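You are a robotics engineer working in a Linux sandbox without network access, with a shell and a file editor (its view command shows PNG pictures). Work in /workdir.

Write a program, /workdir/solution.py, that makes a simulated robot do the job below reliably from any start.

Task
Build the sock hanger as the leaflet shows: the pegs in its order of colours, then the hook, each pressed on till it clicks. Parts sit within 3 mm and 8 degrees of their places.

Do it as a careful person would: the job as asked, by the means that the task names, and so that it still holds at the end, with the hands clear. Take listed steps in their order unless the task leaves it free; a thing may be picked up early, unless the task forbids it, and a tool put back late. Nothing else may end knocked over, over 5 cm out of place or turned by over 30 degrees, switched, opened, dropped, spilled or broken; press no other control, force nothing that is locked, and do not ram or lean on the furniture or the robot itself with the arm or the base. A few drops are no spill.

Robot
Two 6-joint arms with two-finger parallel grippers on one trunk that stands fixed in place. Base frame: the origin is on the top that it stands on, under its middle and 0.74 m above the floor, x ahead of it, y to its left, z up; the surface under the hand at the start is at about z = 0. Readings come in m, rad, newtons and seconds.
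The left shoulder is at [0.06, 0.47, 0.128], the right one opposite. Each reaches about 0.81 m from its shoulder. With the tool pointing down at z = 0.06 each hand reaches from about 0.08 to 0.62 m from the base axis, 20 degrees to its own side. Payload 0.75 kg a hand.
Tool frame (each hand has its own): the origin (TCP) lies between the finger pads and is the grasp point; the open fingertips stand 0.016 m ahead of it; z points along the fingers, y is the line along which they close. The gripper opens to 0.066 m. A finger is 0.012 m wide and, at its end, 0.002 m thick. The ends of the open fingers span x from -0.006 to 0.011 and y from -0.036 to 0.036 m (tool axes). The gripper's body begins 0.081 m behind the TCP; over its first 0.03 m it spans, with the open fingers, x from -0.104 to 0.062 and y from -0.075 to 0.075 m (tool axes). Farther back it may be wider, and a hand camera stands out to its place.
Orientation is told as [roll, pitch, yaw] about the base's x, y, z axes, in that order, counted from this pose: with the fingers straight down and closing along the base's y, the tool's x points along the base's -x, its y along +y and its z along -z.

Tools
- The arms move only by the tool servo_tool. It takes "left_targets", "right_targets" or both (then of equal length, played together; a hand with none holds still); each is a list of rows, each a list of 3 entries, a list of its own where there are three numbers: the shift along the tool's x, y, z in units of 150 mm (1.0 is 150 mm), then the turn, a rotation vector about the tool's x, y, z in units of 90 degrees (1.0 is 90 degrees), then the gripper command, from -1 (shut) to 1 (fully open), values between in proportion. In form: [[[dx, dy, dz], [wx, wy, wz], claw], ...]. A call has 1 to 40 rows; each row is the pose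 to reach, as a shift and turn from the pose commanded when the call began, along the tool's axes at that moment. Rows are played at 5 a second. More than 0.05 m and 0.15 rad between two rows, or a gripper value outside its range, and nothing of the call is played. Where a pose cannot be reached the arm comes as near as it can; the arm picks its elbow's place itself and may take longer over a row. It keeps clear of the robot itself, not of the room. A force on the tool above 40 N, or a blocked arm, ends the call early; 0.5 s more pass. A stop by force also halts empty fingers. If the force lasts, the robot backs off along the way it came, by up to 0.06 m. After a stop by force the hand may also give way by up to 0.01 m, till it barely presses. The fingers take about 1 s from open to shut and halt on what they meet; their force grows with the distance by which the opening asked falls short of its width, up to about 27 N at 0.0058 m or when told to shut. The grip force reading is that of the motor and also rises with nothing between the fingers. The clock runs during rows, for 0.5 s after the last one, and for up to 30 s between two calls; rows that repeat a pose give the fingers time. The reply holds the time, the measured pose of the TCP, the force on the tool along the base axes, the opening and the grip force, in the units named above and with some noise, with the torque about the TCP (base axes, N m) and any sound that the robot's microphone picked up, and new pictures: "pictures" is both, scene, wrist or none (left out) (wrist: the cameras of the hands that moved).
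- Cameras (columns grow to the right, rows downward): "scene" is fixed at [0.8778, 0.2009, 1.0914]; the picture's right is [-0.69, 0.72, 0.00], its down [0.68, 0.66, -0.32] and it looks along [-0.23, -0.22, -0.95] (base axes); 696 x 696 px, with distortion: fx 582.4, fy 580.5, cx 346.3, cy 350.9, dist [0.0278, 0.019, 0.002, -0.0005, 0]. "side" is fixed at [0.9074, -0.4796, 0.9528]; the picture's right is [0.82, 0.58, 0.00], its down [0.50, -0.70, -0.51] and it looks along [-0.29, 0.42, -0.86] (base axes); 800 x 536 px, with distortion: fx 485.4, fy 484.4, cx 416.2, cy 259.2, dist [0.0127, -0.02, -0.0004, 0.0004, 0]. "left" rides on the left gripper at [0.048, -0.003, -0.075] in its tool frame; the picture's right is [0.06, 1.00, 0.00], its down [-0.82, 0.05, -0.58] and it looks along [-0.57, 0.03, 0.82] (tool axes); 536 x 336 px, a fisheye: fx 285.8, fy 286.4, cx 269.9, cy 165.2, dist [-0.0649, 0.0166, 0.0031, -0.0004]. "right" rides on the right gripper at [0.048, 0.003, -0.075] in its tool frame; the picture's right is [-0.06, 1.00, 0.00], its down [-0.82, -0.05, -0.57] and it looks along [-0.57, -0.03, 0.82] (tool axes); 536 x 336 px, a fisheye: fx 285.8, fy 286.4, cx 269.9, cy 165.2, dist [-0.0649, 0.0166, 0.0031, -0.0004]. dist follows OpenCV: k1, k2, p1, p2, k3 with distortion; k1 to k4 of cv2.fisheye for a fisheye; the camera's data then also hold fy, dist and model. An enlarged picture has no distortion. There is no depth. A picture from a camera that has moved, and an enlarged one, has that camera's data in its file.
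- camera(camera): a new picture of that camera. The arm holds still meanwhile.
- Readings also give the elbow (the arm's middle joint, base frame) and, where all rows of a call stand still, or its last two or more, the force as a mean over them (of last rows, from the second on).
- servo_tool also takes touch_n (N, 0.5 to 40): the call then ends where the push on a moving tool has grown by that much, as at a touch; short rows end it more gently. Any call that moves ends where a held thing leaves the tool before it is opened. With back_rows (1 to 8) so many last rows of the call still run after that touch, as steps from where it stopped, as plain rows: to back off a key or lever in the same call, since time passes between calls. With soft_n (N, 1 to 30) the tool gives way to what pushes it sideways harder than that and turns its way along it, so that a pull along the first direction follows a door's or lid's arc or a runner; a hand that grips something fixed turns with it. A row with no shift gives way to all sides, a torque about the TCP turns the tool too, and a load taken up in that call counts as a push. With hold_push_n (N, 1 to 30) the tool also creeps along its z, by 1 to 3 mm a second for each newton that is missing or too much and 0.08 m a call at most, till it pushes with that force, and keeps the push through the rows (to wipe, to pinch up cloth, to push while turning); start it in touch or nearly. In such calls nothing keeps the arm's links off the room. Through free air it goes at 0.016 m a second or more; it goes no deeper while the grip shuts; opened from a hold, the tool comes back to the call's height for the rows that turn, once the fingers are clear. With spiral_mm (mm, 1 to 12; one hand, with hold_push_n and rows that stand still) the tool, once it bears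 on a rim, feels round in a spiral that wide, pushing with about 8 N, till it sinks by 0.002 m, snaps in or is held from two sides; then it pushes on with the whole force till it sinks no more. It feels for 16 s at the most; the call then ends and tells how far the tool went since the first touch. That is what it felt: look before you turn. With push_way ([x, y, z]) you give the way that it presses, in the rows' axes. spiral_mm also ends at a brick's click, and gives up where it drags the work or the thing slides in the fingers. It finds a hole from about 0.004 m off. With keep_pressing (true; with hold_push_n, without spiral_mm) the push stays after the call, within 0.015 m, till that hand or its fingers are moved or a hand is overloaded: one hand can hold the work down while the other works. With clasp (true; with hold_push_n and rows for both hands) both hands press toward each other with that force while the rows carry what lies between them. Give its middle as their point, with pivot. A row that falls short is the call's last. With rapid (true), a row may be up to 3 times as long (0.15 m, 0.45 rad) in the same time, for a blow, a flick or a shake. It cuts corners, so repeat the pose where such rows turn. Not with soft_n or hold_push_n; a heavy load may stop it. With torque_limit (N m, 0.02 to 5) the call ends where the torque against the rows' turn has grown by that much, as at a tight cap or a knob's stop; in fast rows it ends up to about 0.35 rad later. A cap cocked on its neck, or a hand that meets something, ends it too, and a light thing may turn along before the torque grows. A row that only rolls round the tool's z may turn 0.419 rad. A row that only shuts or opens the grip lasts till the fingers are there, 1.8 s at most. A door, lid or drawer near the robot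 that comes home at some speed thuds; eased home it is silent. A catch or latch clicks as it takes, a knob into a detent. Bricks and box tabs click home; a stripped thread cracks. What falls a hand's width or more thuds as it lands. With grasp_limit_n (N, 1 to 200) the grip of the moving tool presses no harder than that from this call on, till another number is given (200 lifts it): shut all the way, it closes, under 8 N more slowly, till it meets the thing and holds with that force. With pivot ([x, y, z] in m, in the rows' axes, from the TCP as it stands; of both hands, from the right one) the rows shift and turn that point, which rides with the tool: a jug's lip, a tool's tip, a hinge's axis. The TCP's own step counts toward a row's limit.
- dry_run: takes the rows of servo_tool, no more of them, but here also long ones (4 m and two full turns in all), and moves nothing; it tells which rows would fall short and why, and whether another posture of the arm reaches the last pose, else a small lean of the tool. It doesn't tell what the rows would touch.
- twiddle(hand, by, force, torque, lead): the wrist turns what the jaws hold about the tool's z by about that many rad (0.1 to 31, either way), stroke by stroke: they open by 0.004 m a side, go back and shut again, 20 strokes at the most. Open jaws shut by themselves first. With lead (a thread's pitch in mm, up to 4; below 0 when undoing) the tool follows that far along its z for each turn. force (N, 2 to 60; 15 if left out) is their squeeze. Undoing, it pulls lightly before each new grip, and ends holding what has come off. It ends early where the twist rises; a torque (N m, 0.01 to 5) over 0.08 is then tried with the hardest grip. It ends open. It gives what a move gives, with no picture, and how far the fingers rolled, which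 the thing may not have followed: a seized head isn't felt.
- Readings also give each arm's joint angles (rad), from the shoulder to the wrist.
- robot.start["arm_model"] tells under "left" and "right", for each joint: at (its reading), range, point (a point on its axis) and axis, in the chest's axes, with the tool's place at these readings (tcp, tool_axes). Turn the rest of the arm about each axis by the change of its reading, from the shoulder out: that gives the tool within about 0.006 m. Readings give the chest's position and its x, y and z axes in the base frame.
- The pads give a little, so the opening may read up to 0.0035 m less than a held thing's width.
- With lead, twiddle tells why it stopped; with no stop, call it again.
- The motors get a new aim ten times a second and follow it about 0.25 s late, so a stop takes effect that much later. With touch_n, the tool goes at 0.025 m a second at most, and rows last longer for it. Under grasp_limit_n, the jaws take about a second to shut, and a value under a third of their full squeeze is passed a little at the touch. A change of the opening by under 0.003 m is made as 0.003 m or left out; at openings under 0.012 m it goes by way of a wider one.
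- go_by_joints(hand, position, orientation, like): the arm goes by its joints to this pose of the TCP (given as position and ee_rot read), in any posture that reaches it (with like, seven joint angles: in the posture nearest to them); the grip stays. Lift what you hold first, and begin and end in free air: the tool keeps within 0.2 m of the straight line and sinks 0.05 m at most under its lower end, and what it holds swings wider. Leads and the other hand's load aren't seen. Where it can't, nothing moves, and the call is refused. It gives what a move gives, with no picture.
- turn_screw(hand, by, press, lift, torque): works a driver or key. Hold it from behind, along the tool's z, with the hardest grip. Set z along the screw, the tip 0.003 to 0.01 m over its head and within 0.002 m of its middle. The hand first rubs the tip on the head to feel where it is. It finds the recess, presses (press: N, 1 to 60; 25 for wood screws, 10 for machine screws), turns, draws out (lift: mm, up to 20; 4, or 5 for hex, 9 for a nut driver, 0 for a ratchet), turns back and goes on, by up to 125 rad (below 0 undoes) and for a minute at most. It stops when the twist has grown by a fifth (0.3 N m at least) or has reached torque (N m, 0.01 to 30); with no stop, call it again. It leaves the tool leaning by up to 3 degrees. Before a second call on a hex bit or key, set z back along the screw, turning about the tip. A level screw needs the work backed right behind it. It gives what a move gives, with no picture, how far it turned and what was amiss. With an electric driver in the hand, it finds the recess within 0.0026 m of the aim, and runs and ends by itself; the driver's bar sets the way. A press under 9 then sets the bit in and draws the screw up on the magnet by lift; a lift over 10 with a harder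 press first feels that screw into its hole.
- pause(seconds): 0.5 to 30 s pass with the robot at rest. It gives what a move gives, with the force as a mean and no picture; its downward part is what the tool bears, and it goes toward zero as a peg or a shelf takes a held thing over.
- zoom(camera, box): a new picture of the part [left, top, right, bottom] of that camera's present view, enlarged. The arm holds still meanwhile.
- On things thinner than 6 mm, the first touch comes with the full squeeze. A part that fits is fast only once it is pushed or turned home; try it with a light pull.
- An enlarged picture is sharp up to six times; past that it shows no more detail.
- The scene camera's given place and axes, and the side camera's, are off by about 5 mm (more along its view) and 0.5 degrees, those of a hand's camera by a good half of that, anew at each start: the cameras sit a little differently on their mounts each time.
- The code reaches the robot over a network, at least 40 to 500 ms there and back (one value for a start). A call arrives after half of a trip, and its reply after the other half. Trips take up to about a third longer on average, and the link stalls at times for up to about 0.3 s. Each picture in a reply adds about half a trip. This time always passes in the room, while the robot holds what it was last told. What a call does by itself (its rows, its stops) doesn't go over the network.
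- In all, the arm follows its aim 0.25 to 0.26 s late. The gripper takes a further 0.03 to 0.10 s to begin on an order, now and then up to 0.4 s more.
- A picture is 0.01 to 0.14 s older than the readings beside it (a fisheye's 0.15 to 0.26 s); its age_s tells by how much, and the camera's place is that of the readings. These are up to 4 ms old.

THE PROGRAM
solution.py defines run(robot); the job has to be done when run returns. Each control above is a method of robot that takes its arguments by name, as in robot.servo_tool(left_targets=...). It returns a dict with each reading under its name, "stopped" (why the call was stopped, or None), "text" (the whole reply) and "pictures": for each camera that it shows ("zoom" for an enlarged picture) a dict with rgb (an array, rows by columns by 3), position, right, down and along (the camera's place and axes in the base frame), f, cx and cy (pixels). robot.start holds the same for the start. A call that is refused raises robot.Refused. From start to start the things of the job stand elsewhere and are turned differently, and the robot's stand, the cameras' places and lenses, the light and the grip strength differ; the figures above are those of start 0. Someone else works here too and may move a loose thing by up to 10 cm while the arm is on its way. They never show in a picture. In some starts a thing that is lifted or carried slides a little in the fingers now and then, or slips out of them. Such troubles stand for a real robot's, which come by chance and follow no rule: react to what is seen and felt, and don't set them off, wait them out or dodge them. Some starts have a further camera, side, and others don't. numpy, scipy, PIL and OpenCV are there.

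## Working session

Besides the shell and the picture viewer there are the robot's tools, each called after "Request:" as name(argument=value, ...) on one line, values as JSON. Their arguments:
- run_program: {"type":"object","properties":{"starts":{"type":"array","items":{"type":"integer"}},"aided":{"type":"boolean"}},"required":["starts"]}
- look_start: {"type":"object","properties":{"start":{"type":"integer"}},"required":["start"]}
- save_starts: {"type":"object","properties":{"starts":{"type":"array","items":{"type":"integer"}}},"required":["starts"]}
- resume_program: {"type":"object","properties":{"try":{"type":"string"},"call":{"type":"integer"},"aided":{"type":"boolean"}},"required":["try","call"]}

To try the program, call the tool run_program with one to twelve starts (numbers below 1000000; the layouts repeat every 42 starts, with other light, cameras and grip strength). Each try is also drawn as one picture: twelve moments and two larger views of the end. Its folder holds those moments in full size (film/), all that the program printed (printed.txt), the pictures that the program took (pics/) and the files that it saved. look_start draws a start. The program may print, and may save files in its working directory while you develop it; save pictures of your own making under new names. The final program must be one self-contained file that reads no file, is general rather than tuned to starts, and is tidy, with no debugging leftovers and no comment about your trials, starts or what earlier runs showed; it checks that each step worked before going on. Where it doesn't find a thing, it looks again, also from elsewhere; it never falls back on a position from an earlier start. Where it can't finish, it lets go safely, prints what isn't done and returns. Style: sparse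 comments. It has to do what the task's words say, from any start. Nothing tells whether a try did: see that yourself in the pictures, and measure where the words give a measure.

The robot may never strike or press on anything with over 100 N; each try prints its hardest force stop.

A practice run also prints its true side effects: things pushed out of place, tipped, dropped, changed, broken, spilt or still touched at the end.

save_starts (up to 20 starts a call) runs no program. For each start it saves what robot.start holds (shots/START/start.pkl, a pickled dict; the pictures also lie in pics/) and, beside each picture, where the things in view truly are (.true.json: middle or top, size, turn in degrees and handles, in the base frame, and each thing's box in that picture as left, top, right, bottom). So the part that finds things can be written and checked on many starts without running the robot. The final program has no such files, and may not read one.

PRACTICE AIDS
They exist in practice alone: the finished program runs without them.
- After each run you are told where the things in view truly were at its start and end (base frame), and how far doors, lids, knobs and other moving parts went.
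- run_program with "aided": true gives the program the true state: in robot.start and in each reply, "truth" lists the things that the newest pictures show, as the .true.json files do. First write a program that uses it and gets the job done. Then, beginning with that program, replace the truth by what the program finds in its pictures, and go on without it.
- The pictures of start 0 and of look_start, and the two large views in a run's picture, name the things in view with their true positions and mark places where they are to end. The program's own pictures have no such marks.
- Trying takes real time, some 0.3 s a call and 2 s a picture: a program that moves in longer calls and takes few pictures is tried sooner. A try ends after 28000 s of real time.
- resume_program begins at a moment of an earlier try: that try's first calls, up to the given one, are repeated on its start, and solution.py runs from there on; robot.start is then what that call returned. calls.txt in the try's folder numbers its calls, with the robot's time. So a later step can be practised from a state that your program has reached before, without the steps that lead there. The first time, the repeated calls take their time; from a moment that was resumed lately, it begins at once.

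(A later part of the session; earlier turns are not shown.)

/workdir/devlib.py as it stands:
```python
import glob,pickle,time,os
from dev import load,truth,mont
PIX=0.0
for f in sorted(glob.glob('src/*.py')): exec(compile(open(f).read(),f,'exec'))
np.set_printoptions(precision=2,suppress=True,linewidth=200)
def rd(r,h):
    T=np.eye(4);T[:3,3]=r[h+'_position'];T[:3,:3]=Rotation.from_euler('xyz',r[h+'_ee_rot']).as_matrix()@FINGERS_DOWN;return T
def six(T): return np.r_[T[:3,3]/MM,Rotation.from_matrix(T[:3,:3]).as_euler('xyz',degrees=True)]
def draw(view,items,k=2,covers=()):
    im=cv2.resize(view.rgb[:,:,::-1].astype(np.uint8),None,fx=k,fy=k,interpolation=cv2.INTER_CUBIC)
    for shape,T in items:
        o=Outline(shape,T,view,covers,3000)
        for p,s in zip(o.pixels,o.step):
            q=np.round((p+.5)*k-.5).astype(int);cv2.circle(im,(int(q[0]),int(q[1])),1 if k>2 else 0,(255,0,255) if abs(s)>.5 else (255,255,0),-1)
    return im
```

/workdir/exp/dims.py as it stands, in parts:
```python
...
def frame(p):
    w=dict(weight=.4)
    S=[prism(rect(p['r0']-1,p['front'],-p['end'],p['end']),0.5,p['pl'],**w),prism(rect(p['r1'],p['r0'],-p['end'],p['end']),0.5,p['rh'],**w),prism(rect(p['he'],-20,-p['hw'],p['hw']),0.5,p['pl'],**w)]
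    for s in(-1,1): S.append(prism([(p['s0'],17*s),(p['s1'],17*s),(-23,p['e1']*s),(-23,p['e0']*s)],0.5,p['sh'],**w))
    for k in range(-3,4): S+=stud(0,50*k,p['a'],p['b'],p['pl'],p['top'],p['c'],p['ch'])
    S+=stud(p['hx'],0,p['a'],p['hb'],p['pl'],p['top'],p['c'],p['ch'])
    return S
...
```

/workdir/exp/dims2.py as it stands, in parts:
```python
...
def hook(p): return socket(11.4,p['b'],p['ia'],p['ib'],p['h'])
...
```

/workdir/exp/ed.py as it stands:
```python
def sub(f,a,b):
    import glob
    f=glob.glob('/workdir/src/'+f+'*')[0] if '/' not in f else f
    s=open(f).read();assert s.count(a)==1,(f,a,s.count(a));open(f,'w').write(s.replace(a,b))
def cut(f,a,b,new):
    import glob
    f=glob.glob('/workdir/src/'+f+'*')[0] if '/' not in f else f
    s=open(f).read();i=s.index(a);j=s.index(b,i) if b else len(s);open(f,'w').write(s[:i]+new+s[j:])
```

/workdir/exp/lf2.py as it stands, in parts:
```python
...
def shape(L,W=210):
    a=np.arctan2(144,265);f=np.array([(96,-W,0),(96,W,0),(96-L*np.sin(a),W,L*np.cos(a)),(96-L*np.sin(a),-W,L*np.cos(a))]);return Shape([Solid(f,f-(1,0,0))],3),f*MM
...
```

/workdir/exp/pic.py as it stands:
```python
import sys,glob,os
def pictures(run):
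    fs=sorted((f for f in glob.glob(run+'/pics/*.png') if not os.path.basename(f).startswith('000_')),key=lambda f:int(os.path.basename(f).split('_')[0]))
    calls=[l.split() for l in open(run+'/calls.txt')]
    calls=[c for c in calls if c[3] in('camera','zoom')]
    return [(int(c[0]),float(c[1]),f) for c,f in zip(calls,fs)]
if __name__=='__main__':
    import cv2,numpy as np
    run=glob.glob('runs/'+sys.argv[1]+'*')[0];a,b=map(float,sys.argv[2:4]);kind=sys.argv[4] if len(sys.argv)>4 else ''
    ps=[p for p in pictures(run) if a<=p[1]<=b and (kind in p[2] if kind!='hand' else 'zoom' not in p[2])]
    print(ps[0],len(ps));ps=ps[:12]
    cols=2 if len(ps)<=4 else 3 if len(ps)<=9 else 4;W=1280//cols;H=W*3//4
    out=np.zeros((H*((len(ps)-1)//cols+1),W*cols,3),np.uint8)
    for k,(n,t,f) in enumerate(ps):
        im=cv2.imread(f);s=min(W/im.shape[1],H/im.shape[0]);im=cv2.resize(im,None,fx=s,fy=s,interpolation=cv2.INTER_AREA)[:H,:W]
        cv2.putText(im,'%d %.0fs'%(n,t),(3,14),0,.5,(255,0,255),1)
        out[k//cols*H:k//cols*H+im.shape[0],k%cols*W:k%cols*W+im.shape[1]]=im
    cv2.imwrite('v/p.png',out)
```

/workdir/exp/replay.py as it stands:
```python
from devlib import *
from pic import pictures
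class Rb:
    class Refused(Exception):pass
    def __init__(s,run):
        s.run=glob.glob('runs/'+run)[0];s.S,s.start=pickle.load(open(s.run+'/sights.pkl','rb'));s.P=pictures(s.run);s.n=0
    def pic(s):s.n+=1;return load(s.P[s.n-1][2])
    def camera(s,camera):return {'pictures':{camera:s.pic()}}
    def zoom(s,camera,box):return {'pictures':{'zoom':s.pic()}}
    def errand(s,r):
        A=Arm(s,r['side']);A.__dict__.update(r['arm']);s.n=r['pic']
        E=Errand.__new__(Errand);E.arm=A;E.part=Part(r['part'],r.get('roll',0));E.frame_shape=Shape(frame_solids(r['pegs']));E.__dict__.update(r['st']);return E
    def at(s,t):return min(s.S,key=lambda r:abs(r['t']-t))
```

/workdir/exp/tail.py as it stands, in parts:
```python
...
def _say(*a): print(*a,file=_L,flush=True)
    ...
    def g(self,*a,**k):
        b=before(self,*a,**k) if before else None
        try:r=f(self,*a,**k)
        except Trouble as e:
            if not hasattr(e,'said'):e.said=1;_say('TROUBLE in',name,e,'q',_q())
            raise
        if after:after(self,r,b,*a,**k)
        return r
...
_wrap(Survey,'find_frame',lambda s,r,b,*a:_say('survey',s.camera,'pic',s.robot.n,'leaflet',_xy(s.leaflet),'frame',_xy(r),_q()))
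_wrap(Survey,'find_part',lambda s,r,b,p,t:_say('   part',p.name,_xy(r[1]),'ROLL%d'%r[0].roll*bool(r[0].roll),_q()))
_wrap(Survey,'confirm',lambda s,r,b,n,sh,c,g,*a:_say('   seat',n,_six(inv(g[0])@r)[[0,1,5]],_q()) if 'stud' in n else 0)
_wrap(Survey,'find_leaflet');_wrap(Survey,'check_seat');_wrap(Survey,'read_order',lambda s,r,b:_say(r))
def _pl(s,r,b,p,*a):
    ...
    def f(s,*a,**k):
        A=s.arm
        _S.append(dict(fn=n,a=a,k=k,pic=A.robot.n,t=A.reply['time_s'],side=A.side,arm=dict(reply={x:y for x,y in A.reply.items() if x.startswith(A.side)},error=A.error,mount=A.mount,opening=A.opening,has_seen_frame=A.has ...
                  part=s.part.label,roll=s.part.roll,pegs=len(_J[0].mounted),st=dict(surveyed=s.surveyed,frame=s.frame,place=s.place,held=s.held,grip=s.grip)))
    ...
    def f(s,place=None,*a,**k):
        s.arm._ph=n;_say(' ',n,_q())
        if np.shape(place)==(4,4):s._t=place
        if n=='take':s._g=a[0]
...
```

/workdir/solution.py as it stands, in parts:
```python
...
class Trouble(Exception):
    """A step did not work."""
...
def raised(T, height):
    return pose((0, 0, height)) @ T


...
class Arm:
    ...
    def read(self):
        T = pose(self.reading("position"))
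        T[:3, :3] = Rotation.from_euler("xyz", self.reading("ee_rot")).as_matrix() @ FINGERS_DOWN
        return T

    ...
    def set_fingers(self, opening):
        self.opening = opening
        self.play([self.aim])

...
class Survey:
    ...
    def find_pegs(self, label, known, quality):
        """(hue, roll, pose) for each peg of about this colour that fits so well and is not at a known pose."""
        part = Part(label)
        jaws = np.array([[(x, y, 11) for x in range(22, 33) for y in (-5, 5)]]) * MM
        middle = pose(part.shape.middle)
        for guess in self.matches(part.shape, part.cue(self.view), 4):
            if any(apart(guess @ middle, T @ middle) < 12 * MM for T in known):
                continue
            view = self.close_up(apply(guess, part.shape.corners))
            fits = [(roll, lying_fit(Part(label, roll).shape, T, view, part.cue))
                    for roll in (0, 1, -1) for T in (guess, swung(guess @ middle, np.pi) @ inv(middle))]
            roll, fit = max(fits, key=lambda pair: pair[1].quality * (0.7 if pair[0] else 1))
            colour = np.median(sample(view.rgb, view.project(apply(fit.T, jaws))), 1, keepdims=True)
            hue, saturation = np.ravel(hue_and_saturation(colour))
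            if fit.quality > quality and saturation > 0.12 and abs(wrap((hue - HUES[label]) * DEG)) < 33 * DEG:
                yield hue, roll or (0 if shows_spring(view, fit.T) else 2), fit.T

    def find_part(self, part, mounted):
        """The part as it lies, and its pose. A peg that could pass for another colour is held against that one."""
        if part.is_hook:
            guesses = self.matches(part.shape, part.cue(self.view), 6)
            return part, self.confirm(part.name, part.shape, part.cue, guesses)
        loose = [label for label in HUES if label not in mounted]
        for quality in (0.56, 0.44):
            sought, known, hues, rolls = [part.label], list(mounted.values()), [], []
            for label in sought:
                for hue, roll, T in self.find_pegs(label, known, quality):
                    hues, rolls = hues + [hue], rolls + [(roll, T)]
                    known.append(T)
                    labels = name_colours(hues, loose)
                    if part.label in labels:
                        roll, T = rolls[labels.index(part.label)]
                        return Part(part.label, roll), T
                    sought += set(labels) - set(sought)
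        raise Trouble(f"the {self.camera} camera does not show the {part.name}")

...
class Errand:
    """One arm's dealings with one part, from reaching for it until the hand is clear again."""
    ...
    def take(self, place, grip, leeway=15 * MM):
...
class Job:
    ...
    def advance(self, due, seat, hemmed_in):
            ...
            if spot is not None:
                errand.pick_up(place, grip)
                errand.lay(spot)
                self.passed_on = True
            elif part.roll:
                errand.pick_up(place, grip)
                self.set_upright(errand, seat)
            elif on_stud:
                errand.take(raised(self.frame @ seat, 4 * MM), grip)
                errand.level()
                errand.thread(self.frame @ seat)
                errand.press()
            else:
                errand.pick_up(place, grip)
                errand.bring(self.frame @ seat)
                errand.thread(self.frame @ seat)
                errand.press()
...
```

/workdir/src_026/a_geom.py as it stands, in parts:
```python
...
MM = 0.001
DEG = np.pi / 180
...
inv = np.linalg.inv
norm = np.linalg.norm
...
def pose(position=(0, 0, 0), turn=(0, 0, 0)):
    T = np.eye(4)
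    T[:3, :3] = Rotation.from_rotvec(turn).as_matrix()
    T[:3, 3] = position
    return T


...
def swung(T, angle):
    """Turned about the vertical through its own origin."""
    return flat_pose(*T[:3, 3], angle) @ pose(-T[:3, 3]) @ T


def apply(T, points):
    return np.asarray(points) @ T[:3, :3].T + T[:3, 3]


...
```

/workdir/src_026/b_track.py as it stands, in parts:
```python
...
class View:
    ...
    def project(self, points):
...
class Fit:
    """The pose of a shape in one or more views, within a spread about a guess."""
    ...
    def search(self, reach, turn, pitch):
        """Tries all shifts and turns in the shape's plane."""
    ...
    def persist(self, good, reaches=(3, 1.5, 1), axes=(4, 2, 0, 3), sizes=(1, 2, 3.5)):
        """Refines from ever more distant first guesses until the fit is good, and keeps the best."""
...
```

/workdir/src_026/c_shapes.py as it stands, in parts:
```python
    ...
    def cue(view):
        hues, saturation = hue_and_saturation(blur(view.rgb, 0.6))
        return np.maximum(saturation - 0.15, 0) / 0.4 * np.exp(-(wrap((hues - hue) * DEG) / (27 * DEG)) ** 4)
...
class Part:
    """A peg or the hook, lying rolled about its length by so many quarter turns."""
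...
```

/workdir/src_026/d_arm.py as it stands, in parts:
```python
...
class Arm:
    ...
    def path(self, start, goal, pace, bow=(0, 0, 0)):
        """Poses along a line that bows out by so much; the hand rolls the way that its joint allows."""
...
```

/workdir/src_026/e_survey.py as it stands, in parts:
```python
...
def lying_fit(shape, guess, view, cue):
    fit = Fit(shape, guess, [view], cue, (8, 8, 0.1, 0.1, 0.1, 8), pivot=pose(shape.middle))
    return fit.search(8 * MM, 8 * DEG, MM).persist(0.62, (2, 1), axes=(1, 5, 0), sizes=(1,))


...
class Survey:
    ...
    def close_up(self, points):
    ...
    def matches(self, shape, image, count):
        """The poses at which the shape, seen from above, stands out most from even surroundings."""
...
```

```bash
cd /workdir && grep -n -B1 "TROUBLE" runs/016_start10/log.txt | tail -8 | cut -c1-170;  grep -n -B1 "part green" runs/016_start2/log.txt | tail -8 | cut -c1-120; cat > /tmp/e.py <<'E'
import sys;sys.path.insert(0,'/workdir/exp')
from ed import sub,cut
cut('e','def lying_fit','def shows_spring','''def lying_fit(shape, guess, view, cue, slope=0):
    """The fit of a shape that lies flat, or with one end propped up at about this slope."""
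    middle, give = pose(shape.middle), 4 if slope else 0.1
    propped = pose((0, 0, np.ptp(shape.corners[:, 0]) / 2 * abs(np.sin(slope))), (0, slope, 0))
    fit = Fit(shape, guess @ middle @ propped @ inv(middle), [view], cue, (8, 8, 0.1, give, give, 8), pivot=middle)
    return fit.search(8 * MM, 8 * DEG, MM).persist(0.62, (2, 1), axes=(1, 5, 0), sizes=(1,))


''')
E
python3 /tmp/e.py; cat > exp/prop.py <<'E'
import sys;sys.path.insert(0,'exp')
from replay import *
import time
ims=[]
for spec in sys.argv[1:]:
    run,cam,n,label,k=spec.split(':');R=Rb(run);R.n=int(n)-3
    S=Survey(R,cam);part=Part(label);g=S.matches(part.shape,part.cue(S.view),1+int(k))[-1]
    best=None
    for m in range(int(n),int(n)+4):
        R.n=m;v=S.close_up(apply(g,part.shape.corners))
        d=norm(v.project(apply(g,part.shape.middle))-v.size/2)
        if best is None or d<best[0]:best=(d,v)
    v=best[1];mid=pose(part.shape.middle);print(spec,round(best[0]));t=time.time();top=(0,)
    for roll in (0,) if part.is_hook else (0,1,-1):
        for T in (g,) if part.is_hook else (g,swung(g@mid,np.pi)@inv(mid)):
            fs=[lying_fit(Part(label,roll).shape,T,v,part.cue,s*DEG) for s in(-18,-9,0,9,18)]
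            print('  ',roll,' '.join('%2.0f(%3.0f,%3.0f)'%(100*f.quality,-np.arcsin(f.T[2,0])/DEG,np.arcsin(f.T[2,1])/DEG) for f in fs))
    print('  t',round(time.time()-t,1))
    im=np.uint8(v.rgb[...,::-1]);ims.append(cv2.resize(im,(300,300)))
cv2.imwrite('v/a.png',np.hstack(ims))
E
./py exp/prop.py 026_start191:scene:320:hook:0 026_start191:side:329:hook:0 016_start13:scene:496:hook:0 016_start13:scene:395:blue:0 016_start48:scene:255:green:0 016_start48:scene:495:purple:0
```

```text
101-survey scene pic 184 leaflet (205 27 -12) frame (493 -9 -1) 94 91 79
102:TROUBLE in find_part the scene camera does not show the orange peg q 32x7 22x7 40x7 29x7 33x7 31x7
103-survey side pic 188 leaflet (211 23 -12) frame (499 -14 -1) 93 91 78
104:TROUBLE in find_part the side camera does not show the orange peg q 34x7 31x7 34x7 30x7 33x7 32x7 18x7 18x7 16x7 21x7 17x7 18x7 20x7 18x7 19x7 18x7 18x7 17x7 25x7 23x
105-survey scene pic 195 leaflet (205 27 -12) frame (493 -9 -1) 94 91 77
106:TROUBLE in find_part the scene camera does not show the orange peg q 32x7 23x7 40x7 27x7 35x7 30x7
107-survey side pic 199 leaflet (211 23 -12) frame (499 -14 -1) 93 91 77
108:TROUBLE in find_part the side camera does not show the orange peg q 35x7 31x7 34x7 32x7 33x7 30x7 18x7 18x7 17x7 20x7 16x7 18x7 19x7 18x7 17x7 18x7 17x7 20x7 24x7 23x
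214-survey scene pic 291 leaflet (193 44 -5) frame (514 -8 -2) 91 90 77
215:   part green peg (564 -222 35)  55x7 31x7 63 47x7 47x7 47x7
--
228-survey scene pic 311 leaflet (193 44 -5) frame (514 -8 -2) 91 90 77
229:   part green peg (563 -221 35)  56x7 30x7 63 50x7 48x7 49x7
--
240-survey scene pic 327 leaflet (193 44 -5) frame (514 -8 -2) 91 90 77
241:   part green peg (564 -221 35)  58x7 30x7 63 47x7 50x7 46x7
026_start191:scene:320:hook:0 19
   0 41(-17, -0) 68( -8, -2) 31( -0, -0) 35(  8, -3) 33( 17, -2)
  t 1.1
026_start191:side:329:hook:0 11
   0 40(-16, -3) 66( -7, -3) 42( -0, -0) 36(  8, -3) 42( 17, -4)
  t 1.1
016_start13:scene:496:hook:0 8
   0 28(-18, -1) 55( -4, -3) 42( -0, -0) 40(  6, -2) 37( 17, -1)
  t 1.2
016_start13:scene:395:blue:0 7
   0 36(-14, -2) 37( -7, -2) 47( -0, -0) 58(  8, -3) 33( 15,  0)
   0 20(-19, -2) 30(-13,  1) 28( -0, -0) 23(  9,  2) 18( 19, -1)
   1 32(-18, -0) 42( -7, -2) 36(  0, -0) 37(  8, -2) 35( 15,  0)
   1 31(-20, -0) 40( -9, -2) 39( -0, -0) 34(  8,  0) 28( 18,  3)
   -1 41(-19, -1) 44( -7, -3) 33(  0, -0) 36(  9, -3) 37( 15, -1)
   -1 29(-16,  1) 24( -9,  1) 18( -0, -0) 21(  9,  2) 16( 18,  1)
  t 5.9
016_start48:scene:255:green:0 18
   0 55(-12,  3) 64( -2,  3) 50(  0,  0) 82(  9,  3) 74( 12,  2)
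   0 27(-18, -2) 30(-11, -4) 32( -0, -0) 28(  9,  0) 24( 18,  2)
   1 42(-16,  1) 44( -9,  1) 52(  0,  0) 52(  8, -0) 49( 17, -1)
   1 37(-18, -3) 37( -8, -4) 34( -0, -0) 27(  8,  3) 29( 19,  3)
   -1 33(-16, -2) 45( -7,  1) 49(  0,  0) 48(  8,  1) 46( 18,  0)
   -1 35(-17, -1) 32( -9, -2) 32(  0, -0) 33( 10,  1) 25( 18,  3)
  t 7.1
016_start48:scene:495:purple:0 20
   0 38(-15,  1) 35( -8,  0) 40( -0,  0) 46( 14,  0) 75( 13, -1)
   0 32(-19, -1) 31(-10,  1) 33( -0, -0) 28( 10, -3) 28( 17, -2)
   1 32(-19,  1) 35( -9,  1) 42(  0, -0) 39( 10,  1) 34( 19,  0)
   1 37(-18,  3) 31( -9, -3) 27( -0, -0) 33(  8, -3) 27( 18, -1)
   -1 34(-19,  1) 29( -9,  1) 37( -0, -0) 46( 10, -1) 33( 18,  0)
   -1 32(-18,  2) 28( -8, -1) 27( -0, -0) 28(  9, -3) 27( 18, -1)
  t 5.2
```

View /workdir/v/a.png

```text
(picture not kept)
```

```bash
cd /workdir && sed -i 's/range(int(n),int(n)+4)/range(int(n)+int(k)-(int(k)>1),int(n)+int(k)-(int(k)>1)+1)/' exp/prop.py && ./py exp/prop.py 016_start13:scene:395:blue:0 016_start48:scene:495:purple:0 016_start10:scene:184:orange:0 016_start10:side:188:orange:0 016_start2:scene:291:green:0 022_start158:scene:41:orange:2
```

```text
016_start13:scene:395:blue:0 19
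   0 57(-16, -1) 60( -6, -2) 46( -0, -0) 82( 11, -2) 80( 11, -1)
   0 29(-18, -1) 28(-10, -1) 31(  0, -0) 39(  8, -2) 41( 17, -0)
   1 53(-18, -6) 48( -8, -7) 36( -0, -0) 54( 11, -7) 57( 17, -6)
   1 38(-16, -2) 39( -8, -1) 31(  0,  0) 39( 10,  0) 41( 19, -1)
   -1 29(-19,  2) 36( -8,  0) 32(  0,  0) 54( 11, -6) 57( 17, -6)
   -1 40(-16, -2) 41( -7, -1) 30(  0, -0) 41(  9, -1) 34( 18,  0)
  t 6.4
016_start48:scene:495:purple:0 25
   0 52(-15, -0) 58( -5, -1) 50(  0, -0) 76( 11, -1) 76( 14, -0)
   0 30(-19, -0) 31(-10,  1) 28(  0,  0) 32(  8, -2) 26( 19, -5)
   1 48(-16,  2) 39( -7,  1) 38( -0,  0) 50( 11,  2) 46( 17,  2)
   1 27(-18,  0) 32( -9,  3) 30( -0, -0) 31(  8, -2) 39( 17, -7)
   -1 50(-17,  1) 50( -8,  1) 48(  0,  0) 59(  9,  2) 56( 17,  3)
   -1 32(-18,  1) 38( -9,  3) 32( -0, -0) 32(  8, -2) 41( 16, -7)
  t 5.9
016_start10:scene:184:orange:0 16
   0 78(-14,  7) 81(-13,  7) 33( -0,  0) 62(  7,  7) 53( 14,  7)
   0 26(-18, -5) 27( -9,  0) 24(  0, -0) 27(  8, -4) 25( 18, -4)
   1 45(-15,  3) 45(-10,  2) 41( -0,  0) 48(  9,  2) 37( 16,  3)
   1 31(-16, -4) 31( -7,  0) 30(  0, -0) 28(  9, -1) 32( 19, -4)
   -1 35(-17,  3) 36( -7,  4) 33(  0,  0) 42(  9, -6) 34( 18, -3)
   -1 26(-15, -3) 31( -7, -0) 31(  0,  0) 31(  8, -1) 33( 17, -3)
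  t 5.4
016_start10:side:188:orange:0 1162
   0  0(-18,  0)  0( -9,  0)  0( -0,  0)  0(  9,  0)  0( 18,  0)
   0  0(-18,  0)  0( -9,  0)  0( -0,  0)  0(  9,  0)  0( 18,  0)
   1  0(-18,  0)  0( -9,  0)  0( -0,  0)  0(  9,  0)  0( 18,  0)
   1  0(-18,  0)  0( -9,  0)  0( -0,  0)  0(  9,  0)  0( 18,  0)
   -1  0(-18,  0)  0( -9,  0)  0( -0,  0)  0(  9,  0)  0( 18,  0)
   -1  0(-18,  0)  0( -9,  0)  0( -0,  0)  0(  9,  0)  0( 18,  0)
  t 1.7
016_start2:scene:291:green:0 12
   0 58(-15,  2) 53( -6,  1) 56(  0,  0) 74( 11, -1) 49( 18, -0)
   0 30(-19,  1) 34( -9,  0) 30(  0,  0) 35(  9,  1) 40( 19,  3)
   1 63(-17,  4) 66(-10,  4) 63( -0,  0) 63(  9,  1) 63( 17,  1)
   1 52(-17, -2) 56( -6, -2) 48(  0, -0) 50(  9,  0) 48( 18,  1)
   -1 49(-18,  1) 50(-10,  1) 47( -0,  0) 48(  8,  0) 43( 18,  2)
   -1 37(-17, -1) 45( -7, -2) 46(  0,  0) 45(  9,  1) 50( 19,  2)
  t 6.4
022_start158:scene:41:orange:2 22
   0 28(-19,  0) 28( -8,  0) 28(  0,  0) 27(  9, -0) 29( 17, -2)
   0 28(-18,  0) 28( -9, -0) 28( -0, -0) 28(  8,  0) 28( 19,  2)
   1 27(-18, -1) 26( -9, -1) 29(  0, -0) 29(  7, -1) 26( 17, -2)
   1 34(-17,  1) 36( -8, -0) 38( -0, -0) 38( 10,  0) 39( 19,  4)
   -1 38(-17, -2) 42( -9, -1) 39(  0, -0) 38(  9, -2) 38( 16, -2)
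   -1 29(-18,  1) 28( -9,  0) 29( -0, -0) 31(  9,  0) 29( 17,  1)
  t 6.1
```

View /workdir/v/a.png

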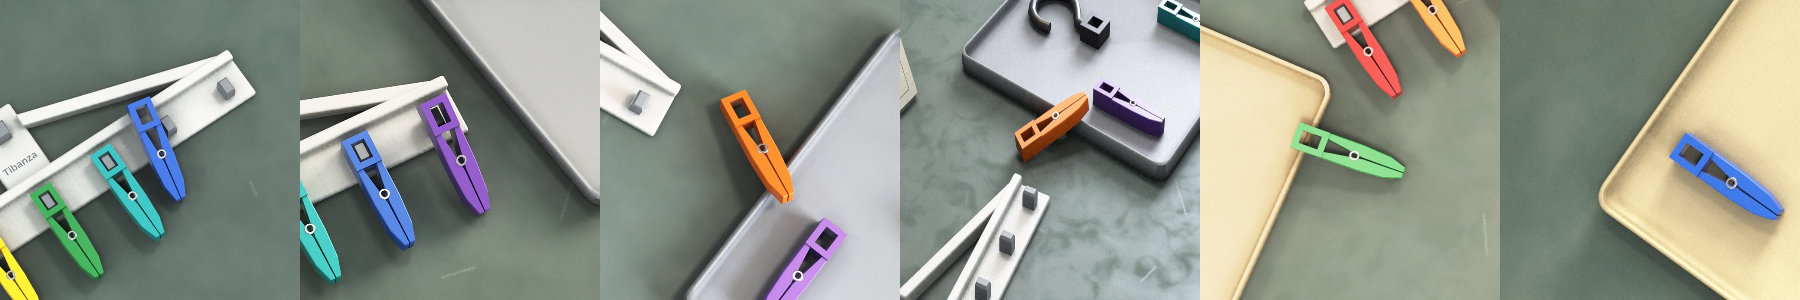

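```bash
cd /workdir && cat > /tmp/e.py <<'E'
import sys;sys.path.insert(0,'/workdir/exp')
from ed import sub,cut
sub('e','def shows_spring','''def attitude(part, guess, view):
    """The roll and fit of a part that lies flat or, where that fits clearly better, propped up."""
    middle = pose(part.shape.middle)
    reverse = swung(guess @ middle, np.pi) @ inv(middle)
    ways = [(0, guess)] if part.is_hook else list(itertools.product((0, 1, -1), (guess, reverse)))

    def best(*slopes):
        fits = [(roll, lying_fit(Part(part.label, roll).shape, T, view, part.cue, slope))
                for roll, T in ways for slope in slopes]
        return max(fits, key=lambda pair: pair[1].quality * (0.7 if pair[0] else 1))

    flat = best(0)
    propped = flat if flat[1].quality > 0.66 else best(-10 * DEG, 10 * DEG)
    return propped if propped[1].quality > flat[1].quality + 0.1 else flat


def shows_spring''')
cut('e','            fits = [(roll, lying_fit(Part(label, roll)','            colour = np.median','''            roll, fit = attitude(part, guess, view)
''')
cut('e','    def find_part(','        loose = [label','''    def find_hook(self, hook):
        for guess in self.matches(hook.shape, hook.cue(self.view), 6):
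            fit = attitude(hook, guess, self.close_up(apply(guess, hook.shape.corners)))[1]
            if fit.quality > 0.38:
                return fit.T
        raise Trouble(f"the {self.camera} camera does not show the hook")

    def find_part(self, part, mounted):
        """The part as it lies, and its pose. A peg that could pass for another colour is held against that one."""
        if part.is_hook:
            return part, self.find_hook(part)
''')
sub('g','errand.take(raised(self.frame @ seat, 4 * MM), grip)','errand.take(place if off[2, 3] > 0 else raised(self.frame @ seat, 3 * MM), grip)')
E
python3 /tmp/e.py; sed -i "s/p.name,_xy(r\[1\]),'ROLL/p.name,_xy(r[1]),'SLOPE%.0f'%(-np.arcsin(r[1][2,0])\/DEG)*bool(r[1][2,3]>.001),'ROLL/; s/_wrap(Survey,'find_leaflet');/_wrap(Survey,'find_leaflet');_wrap(Survey,'find_hook');_wrap(Errand,'level',before=lambda s:_say('  level'));/" exp/tail.py; ./mk; cat > exp/drop2.py <<'E'

# ---- practice only: let go of parts over their studs
_thread=Errand.thread;_D={}
def _dropping(s,seat):
    rng=_D.setdefault('rng',np.random.default_rng(int(abs(s.frame[0,3])*1e7)))
    if s.part.label in _D:return _thread(s,seat)
    _D[s.part.label]=1;h=rng.choice([.09,.03,.03,.018,.011]);f=s.sight_frame
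    def g(*a,**k):
        f(*a,**k);z=(inv(seat)@s.part_pose)[2,3]
        if z<h:
            _say('  DROP',s.part.label,'%.0f'%(z*1e3));s.arm.set_fingers(.035);raise Trouble('practice drop')
    s.sight_frame=g;_thread(s,seat)
Errand.thread=_dropping
E
cat exp/drop2.py >> solution.py
cat > /tmp/t.py <<'E'
import sys,re;sys.path.insert(0,'exp')
from replay import *
for run in sorted(glob.glob('runs/026_*')):
    R=Rb(run[5:]);L=open(run+'/log.txt').read().split('\n');out=[]
    for a,b in zip(L,L[1:]):
        if a.startswith('survey') and b.startswith('   part'):
            q=[int(x) for x in re.findall(r' (\d\d)(?:x\d+)?(?= |$)',b.split(')')[-1])]
            if max(q)>62 and 'ROLL' not in b or len(q) not in(1,6):continue
            n=int(a.split()[3]);R.n=n-3;S=Survey(R,a.split()[1]);R.n=n;part=Part(b.split()[1])
            g=S.matches(part.shape,part.cue(S.view),1)[0];roll,f=attitude(part,g,S.close_up(apply(g,part.shape.corners)))
            out.append('%s %d->%.0f r%d z%.0f'%(part.label,max(q),100*f.quality,roll,f.T[2,3]*1e3))
    print(run[5:],out)
E
timeout 500 ./py /tmp/t.py
```

```text
026_start190 []
026_start191 ['hook 42->65 r0 z12', 'hook 41->63 r0 z12']
026_start192 []
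026_start193 ['yellow 75->79 r0 z-0', 'yellow 77->77 r-1 z-0', 'hook 61->61 r0 z0', 'hook 48->48 r0 z-0']
026_start194 ['hook 58->58 r0 z-0']
026_start195 ['hook 60->60 r0 z-0']
026_start196 ['hook 62->62 r0 z-0', 'hook 62->62 r0 z-0']
026_start197 ['hook 62->62 r0 z0']
026_start198 []
026_start199 []
026_start200 []
026_start201 []
```

Request:
run_program(starts=[191,187,193,150])

```text
start 191: the program ran to its end; ended at 480 s after 260 calls; force stops 0; side effects: none; picture: runs/027_start191/film.png
truly, at the start (base frame, m): sock hanger frame middle [0.478, -0.015, 0.009], turned 73.0 degrees; red sock peg middle [0.455, -0.297, 0.011], turned 99.0 degrees; orange sock peg middle [0.579, 0.318, 0.011], turned 78.0 degrees; yellow sock peg middle [0.564, -0.281, 0.011], turned 99.0 degrees; green sock peg middle [0.581, -0.389, 0.011], turned 99.0 degrees; teal sock peg middle [0.592, 0.381, 0.011], turned 78.0 degrees; blue sock peg middle [0.472, -0.406, 0.011], turned 99.0 degrees; purple sock peg middle [0.566, 0.254, 0.011], turned 78.0 degrees; hanger hook middle [0.467, 0.341, 0.01], turned 78.0 degrees; hanger leaflet middle [0.223, -0.018, 0.133], turned 82.0 degrees; hanger hook tray middle [0.523, 0.329, 0.007], turned 78.0 degrees; hanger peg tray middle [0.521, -0.343, 0.007], turned 99.0 degrees
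truly, at the end (base frame, m): sock hanger frame middle [0.544, 0.025, 0.009], turned 73.0 degrees; red sock peg middle [0.559, -0.136, 0.012], turned 73.0 degrees; orange sock peg middle [0.584, -0.082, 0.011], turned 163.0 degrees; yellow sock peg middle [0.564, -0.281, 0.011], turned 99.0 degrees; green sock peg middle [0.581, -0.389, 0.011], turned 99.0 degrees; teal sock peg middle [0.592, 0.381, 0.011], turned 78.0 degrees; blue sock peg middle [0.472, -0.406, 0.011], turned 99.0 degrees; purple sock peg middle [0.566, 0.254, 0.011], turned 78.0 degrees; hanger hook middle [0.467, 0.341, 0.01], turned 78.0 degrees; hanger peg tray middle [0.521, -0.343, 0.007], turned 99.0 degrees; hanger hook tray middle [0.523, 0.329, 0.007], turned 78.0 degrees
Setback: practice drop.
Setback: practice drop.
Setback: the orange peg or its stud is out of reach.
Setback: the orange peg or its stud is out of reach.
Setback: the orange peg or its stud is out of reach.
Setback: the orange peg or its stud is out of reach.
Setback: the orange peg or its stud is out of reach.
Not done: the orange peg or its stud is out of reach. Still to go on: orange, yellow, green, teal, blue, purple, hook.
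real 568 s

start 187: the program ran to its end; ended at 1063 s after 416 calls; force stops 0; side effects: none; picture: runs/027_start187/film.png
truly, at the start (base frame, m): sock hanger frame middle [0.454, -0.026, 0.009], turned 93.0 degrees; red sock peg middle [0.456, -0.296, 0.011], turned 82.0 degrees; orange sock peg middle [0.574, 0.352, 0.011], turned 81.0 degrees; yellow sock peg middle [0.565, -0.312, 0.011], turned 82.0 degrees; green sock peg middle [0.549, -0.421, 0.011], turned 82.0 degrees; teal sock peg middle [0.585, 0.416, 0.011], turned 81.0 degrees; blue sock peg middle [0.44, -0.405, 0.011], turned 82.0 degrees; purple sock peg middle [0.564, 0.288, 0.011], turned 81.0 degrees; hanger hook middle [0.462, 0.371, 0.01], turned 81.0 degrees; hanger leaflet middle [0.228, -0.003, 0.133], turned 88.0 degrees; hanger hook tray middle [0.518, 0.361, 0.007], turned 81.0 degrees; hanger peg tray middle [0.506, -0.359, 0.007], turned 82.0 degrees
truly, at the end (base frame, m): sock hanger frame middle [0.461, -0.008, 0.009], turned 89.0 degrees; red sock peg middle [0.52, -0.155, 0.015], turned 98.0 degrees; orange sock peg middle [0.574, 0.352, 0.011], turned 81.0 degrees; yellow sock peg middle [0.565, -0.312, 0.011], turned 82.0 degrees; green sock peg middle [0.549, -0.421, 0.011], turned 82.0 degrees; teal sock peg middle [0.585, 0.416, 0.011], turned 81.0 degrees; blue sock peg middle [0.44, -0.405, 0.011], turned 82.0 degrees; purple sock peg middle [0.564, 0.288, 0.011], turned 81.0 degrees; hanger hook middle [0.462, 0.371, 0.01], turned 81.0 degrees
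Setback: practice drop.
Setback: the frame is not where it was seen.
Setback: the red peg is not where it was seen.
Setback: the red peg is not where it was seen.
Setback: the red peg sits badly in the fingers.
Setback: the side camera does not show the red peg.
Setback: the side camera does not show the red peg.
Setback: the side camera does not show the red peg.
Setback: the side camera does not show the red peg.
Setback: the side camera does not show the red peg.
Not done: the side camera does not show the red peg. Still to go on: red, orange, yellow, green, teal, blue, purple, hook.
real 1678 s

start 193: the program ran to its end; ended at 893 s after 597 calls; force stops 0; side effects: none; picture: runs/027_start193/film.png
truly, at the start (base frame, m): sock hanger frame middle [0.481, -0.025, 0.009], turned 86.0 degrees; red sock peg middle [0.45, -0.299, 0.011], turned 87.0 degrees; orange sock peg middle [0.562, 0.334, 0.011], turned 94.0 degrees; yellow sock peg middle [0.56, -0.305, 0.011], turned 87.0 degrees; green sock peg middle [0.554, -0.415, 0.011], turned 87.0 degrees; teal sock peg middle [0.557, 0.399, 0.011], turned 94.0 degrees; blue sock peg middle [0.444, -0.409, 0.011], turned 87.0 degrees; purple sock peg middle [0.566, 0.269, 0.011], turned 94.0 degrees; hanger hook middle [0.447, 0.327, 0.01], turned 94.0 degrees; hanger leaflet middle [0.212, 0.007, 0.133], turned 74.0 degrees; hanger hook tray middle [0.505, 0.33, 0.007], turned 94.0 degrees; hanger peg tray middle [0.505, -0.357, 0.007], turned 87.0 degrees
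truly, at the end (base frame, m): sock hanger frame middle [0.455, -0.05, 0.009], turned 86.0 degrees; red sock peg middle [0.504, -0.204, 0.012], turned 86.0 degrees; orange sock peg middle [0.508, -0.154, 0.012], turned 86.0 degrees; yellow sock peg middle [0.512, -0.104, 0.012], turned 86.0 degrees; green sock peg middle [0.516, -0.054, 0.012], turned 86.0 degrees; teal sock peg middle [0.511, 0.009, 0.013], turned 85.0 degrees; blue sock peg middle [0.444, -0.409, 0.011], turned 87.0 degrees; purple sock peg middle [0.566, 0.269, 0.011], turned 94.0 degrees; hanger hook middle [0.447, 0.327, 0.01], turned 94.0 degrees; hanger peg tray middle [0.505, -0.357, 0.007], turned 87.0 degrees; hanger hook tray middle [0.505, 0.33, 0.007], turned 94.0 degrees
Setback: practice drop.
Setback: practice drop.
Setback: practice drop.
Setback: practice drop.
Setback: practice drop.
Setback: the teal peg or its stud is out of reach.
Setback: the teal peg or its stud is out of reach.
Setback: the teal peg or its stud is out of reach.
Setback: the teal peg or its stud is out of reach.
Setback: the teal peg or its stud is out of reach.
Not done: the teal peg or its stud is out of reach. Still to go on: teal, blue, purple, hook.
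real 1206 s

start 150: the program ran to its end; ended at 1475 s after 1068 calls; force stops 0; side effects: none; picture: runs/027_start150/film.png
truly, at the start (base frame, m): sock hanger frame middle [0.485, -0.019, 0.009], turned 87.0 degrees; red sock peg middle [0.42, -0.272, 0.011], turned 90.0 degrees; orange sock peg middle [0.567, 0.319, 0.011], turned 81.0 degrees; yellow sock peg middle [0.53, -0.272, 0.011], turned 90.0 degrees; green sock peg middle [0.529, -0.382, 0.011], turned 90.0 degrees; teal sock peg middle [0.577, 0.383, 0.011], turned 81.0 degrees; blue sock peg middle [0.419, -0.382, 0.011], turned 90.0 degrees; purple sock peg middle [0.558, 0.255, 0.011], turned 81.0 degrees; hanger hook middle [0.454, 0.336, 0.01], turned 81.0 degrees; hanger leaflet middle [0.203, 0.043, 0.133], turned 81.0 degrees; hanger peg tray middle [0.478, -0.327, 0.007], turned 90.0 degrees; hanger hook tray middle [0.511, 0.327, 0.007], turned 81.0 degrees
truly, at the end (base frame, m): sock hanger frame middle [0.476, -0.027, 0.009], turned 84.0 degrees; red sock peg middle [0.519, -0.183, 0.011], turned 83.0 degrees; orange sock peg middle [0.525, -0.133, 0.012], turned 83.0 degrees; yellow sock peg middle [0.53, -0.083, 0.011], turned 83.0 degrees; green sock peg middle [0.536, -0.033, 0.012], turned 84.0 degrees; teal sock peg middle [0.542, 0.016, 0.015], turned 84.0 degrees; blue sock peg middle [0.422, -0.377, 0.011], turned 89.0 degrees; purple sock peg middle [0.557, 0.255, 0.011], turned 81.0 degrees; hanger hook middle [0.454, 0.336, 0.01], turned 81.0 degrees; hanger peg tray middle [0.482, -0.324, 0.007], turned 89.0 degrees; hanger hook tray middle [0.511, 0.328, 0.007], turned 81.0 degrees
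Setback: practice drop.
Setback: the fingers did not get round the red peg.
Setback: the fingers did not get round the red peg.
Setback: the fingers did not get round the red peg.
Setback: the red peg sits badly in the fingers.
Setback: the red peg was not where it was seen.
Setback: the red peg is not where it was seen.
Setback: practice drop.
Setback: practice drop.
Setback: practice drop.
Setback: the fingers did not shut on the green peg.
Setback: the green peg is not where it was seen.
Setback: practice drop.
Setback: the frame is not where it was seen.
Setback: the teal peg or its stud is out of reach.
Setback: the teal peg or its stud is out of reach.
Setback: the teal peg or its stud is out of reach.
Setback: the teal peg or its stud is out of reach.
Setback: the teal peg or its stud is out of reach.
Not done: the teal peg or its stud is out of reach. Still to go on: teal, blue, purple, hook.
real 1941 s
```

```bash
cd /workdir && ./mk; ./py exp/sm.py 027; for s in 191 193; do echo == $s; grep "DROP\|PLAN\|   part\|TROUBLE\|level" runs/027_start$s/log.txt | cut -c1-88 | uniq | tail -$([ $s = 191 ] && echo 28 || echo 40) | head -n -7; done
```

```text
027_start150 seat max 0.4 0.4 0.6 q70 reR10 4/2 !thread | reR10> 4/0 !take | frR20 13/0 !take | reR20> 4/0 !take | frR0 5/0 | reR-10> 7/0 !pick_up z2 | reR30> 4/0 !sight_frame !lay z0 | reR20> 4/1 z4 | reL0 9/0 !sight_frame | reR10 1/0 !sight_loose | reR0 5/7 21N | orL0> 4/1 z0 | orR20 12/2 !thread | orR15 8/3 19N | yeR10 4/4 !thread | yeR10 4/6 17N | grR20 4/2 !thread | grR20 4/0 !take | frR30 5/0 | grR20 7/0 !sight_loose | grR20 11/1 | grR20 5/5 19N | S-10,-10 7/0 | teL0> 4/1 z0 | teR35 5/2 !thread | teR35 6/0 !sight_frame !errand !errand !errand !errand !errand
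027_start187 seat max 0.0 0.0 0.0 q0 reR10 4/4 !thread | reR0 4/0 !sight_frame | reR-10 1/0 !sight_loose | reR-10 4/0 !sight_loose | reR0 4/0 !pick_up !find_part !find_part !find_part !find_part !find_part !find_part !find_part !find_part !find_part !find_part !find_part !find_part !find_part !find_part !find_part !find_part !find_part !find_part !find_part !find_part
027_start191 seat max 0.1 0.2 0.2 q76 reR10 4/4 !thread | reR-0 9/1 | reR15 4/6 15N | orL0> 4/1 z3 | orR25 4/3 !thread !errand !errand !errand !errand !errand
027_start193 seat max 0.3 0.9 0.4 q73 reR10 4/6 !thread | reR0 4/2 19N | orL-10> 4/1 z1 | orR25 5/2 !thread | orR15 4/5 19N | yeR15 4/4 !thread | yeR15 9/2 14N | grR25 4/2 !thread | grR30> 4/1 z2 | grL-10 9/1 | grR30 4/6 14N | S-20,-20 5/0 | teL-10> 4/1 z0 | teR35 5/1 !thread !errand !errand !errand !errand !errand
== 191
   part red peg (426 -301 9)   77 29x7 46x7 27x7 43x7 28x7
PLAN red peg right lean 10 mount m25
  DROP red 15
TROUBLE in thread practice drop q 
   part red peg (469 -183 -20)  ROLL1 85 26x7 41x7 30x7 39x7 37x7 44x7 38x7 49x7 75 39x7
PLAN red peg right lean -0 mount m25
   part red peg (394 22 81)   85 26x7 40x7 30x7 39x7 35x7 76 27x7 37x7 31x7 37x7 30x7
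PLAN red peg right lean 15 mount m25
   part orange peg (543 326 -11)   86 26x7 40x7 31x7 39x7 36x7 25x7 22x7 32x7 26x7 26x7 
PLAN orange peg left lean 0 relay (443 40 60) m25
   part orange peg (443 39 61)   77 30x7 38x7 33x7 37x7 32x7
PLAN orange peg right lean 25 mount m25
  DROP orange 17
TROUBLE in thread practice drop q 
   part orange peg (558 -65 -34) SLOPE9 ROLL-1 35x7 31x7 39x7 56x7 42x7 59x7 17x7 33x7 2
TROUBLE in errand the orange peg or its stud is out of reach q 
   part orange peg (558 -65 -34) SLOPE9 ROLL-1 35x7 31x7 39x7 55x7 42x7 58x7 17x7 35x7 2
== 193
PLAN orange peg right lean 25 mount m25
  DROP orange 20
TROUBLE in thread practice drop q 
   part orange peg (517 -122 -7) SLOPE13  28x7 37x7 45x7 32x7 46x7 33x7 68 77 37x7 32x7 
PLAN orange peg right lean 15 mount m25
   part yellow peg (535 -296 -3)   35x7 84 37x7 44x7 37x7 43x7
PLAN yellow peg right lean 15 mount m25
  DROP yellow 8
TROUBLE in thread practice drop q 
   part yellow peg (512 -72 -5)   33x7 74 32x7 41x7 31x7 43x7
PLAN yellow peg right lean 15 mount m25
  level
   part green peg (528 -405 -3)   36x7 83 35x7 45x7 35x7 39x7
PLAN green peg right lean 25 mount m24
  DROP green 21
TROUBLE in thread practice drop q 
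   part green peg (510 -46 3) SLOPE13 ROLL1 27x7 28x7 60x7 41x7 46x7 38x7 26x7 25x7 30x7
PLAN green peg right lean 30 relay (418 100 80) m25
   part green peg (415 100 80)  ROLL1 20x7 38x7 43x7 74 50x7 53x7
PLAN green peg left lean -10 mount m25
   part green peg (368 -158 -20)   77 28x7 37x7 33x7 37x7 34x7
PLAN green peg right lean 30 mount m25
   part teal peg (534 405 4)   30x7 79 32x7 30x7 30x7 54x7
PLAN slide (513 -23 -4) (493 -43 -4) by 3 right
   part teal peg (534 407 4)   29x7 78 30x7 58x7 30x7 55x7
PLAN teal peg left lean -10 relay (418 100 80) m25
   part teal peg (417 98 79)   35x7 77 29x7 45x7 31x7 43x7
PLAN teal peg right lean 35 mount m25
  DROP teal 70
TROUBLE in thread practice drop q 
   part teal peg (487 19 -5) SLOPE11  66x2 29x7 36x7 39x7 37x7 37x7 64 81 31x7 34x7 39x7
TROUBLE in errand the teal peg or its stud is out of reach q 
   part teal peg (487 19 -5) SLOPE11  65x2 29x7 37x7 39x7 37x7 37x7 63 81 28x7 36x7 39x7
```

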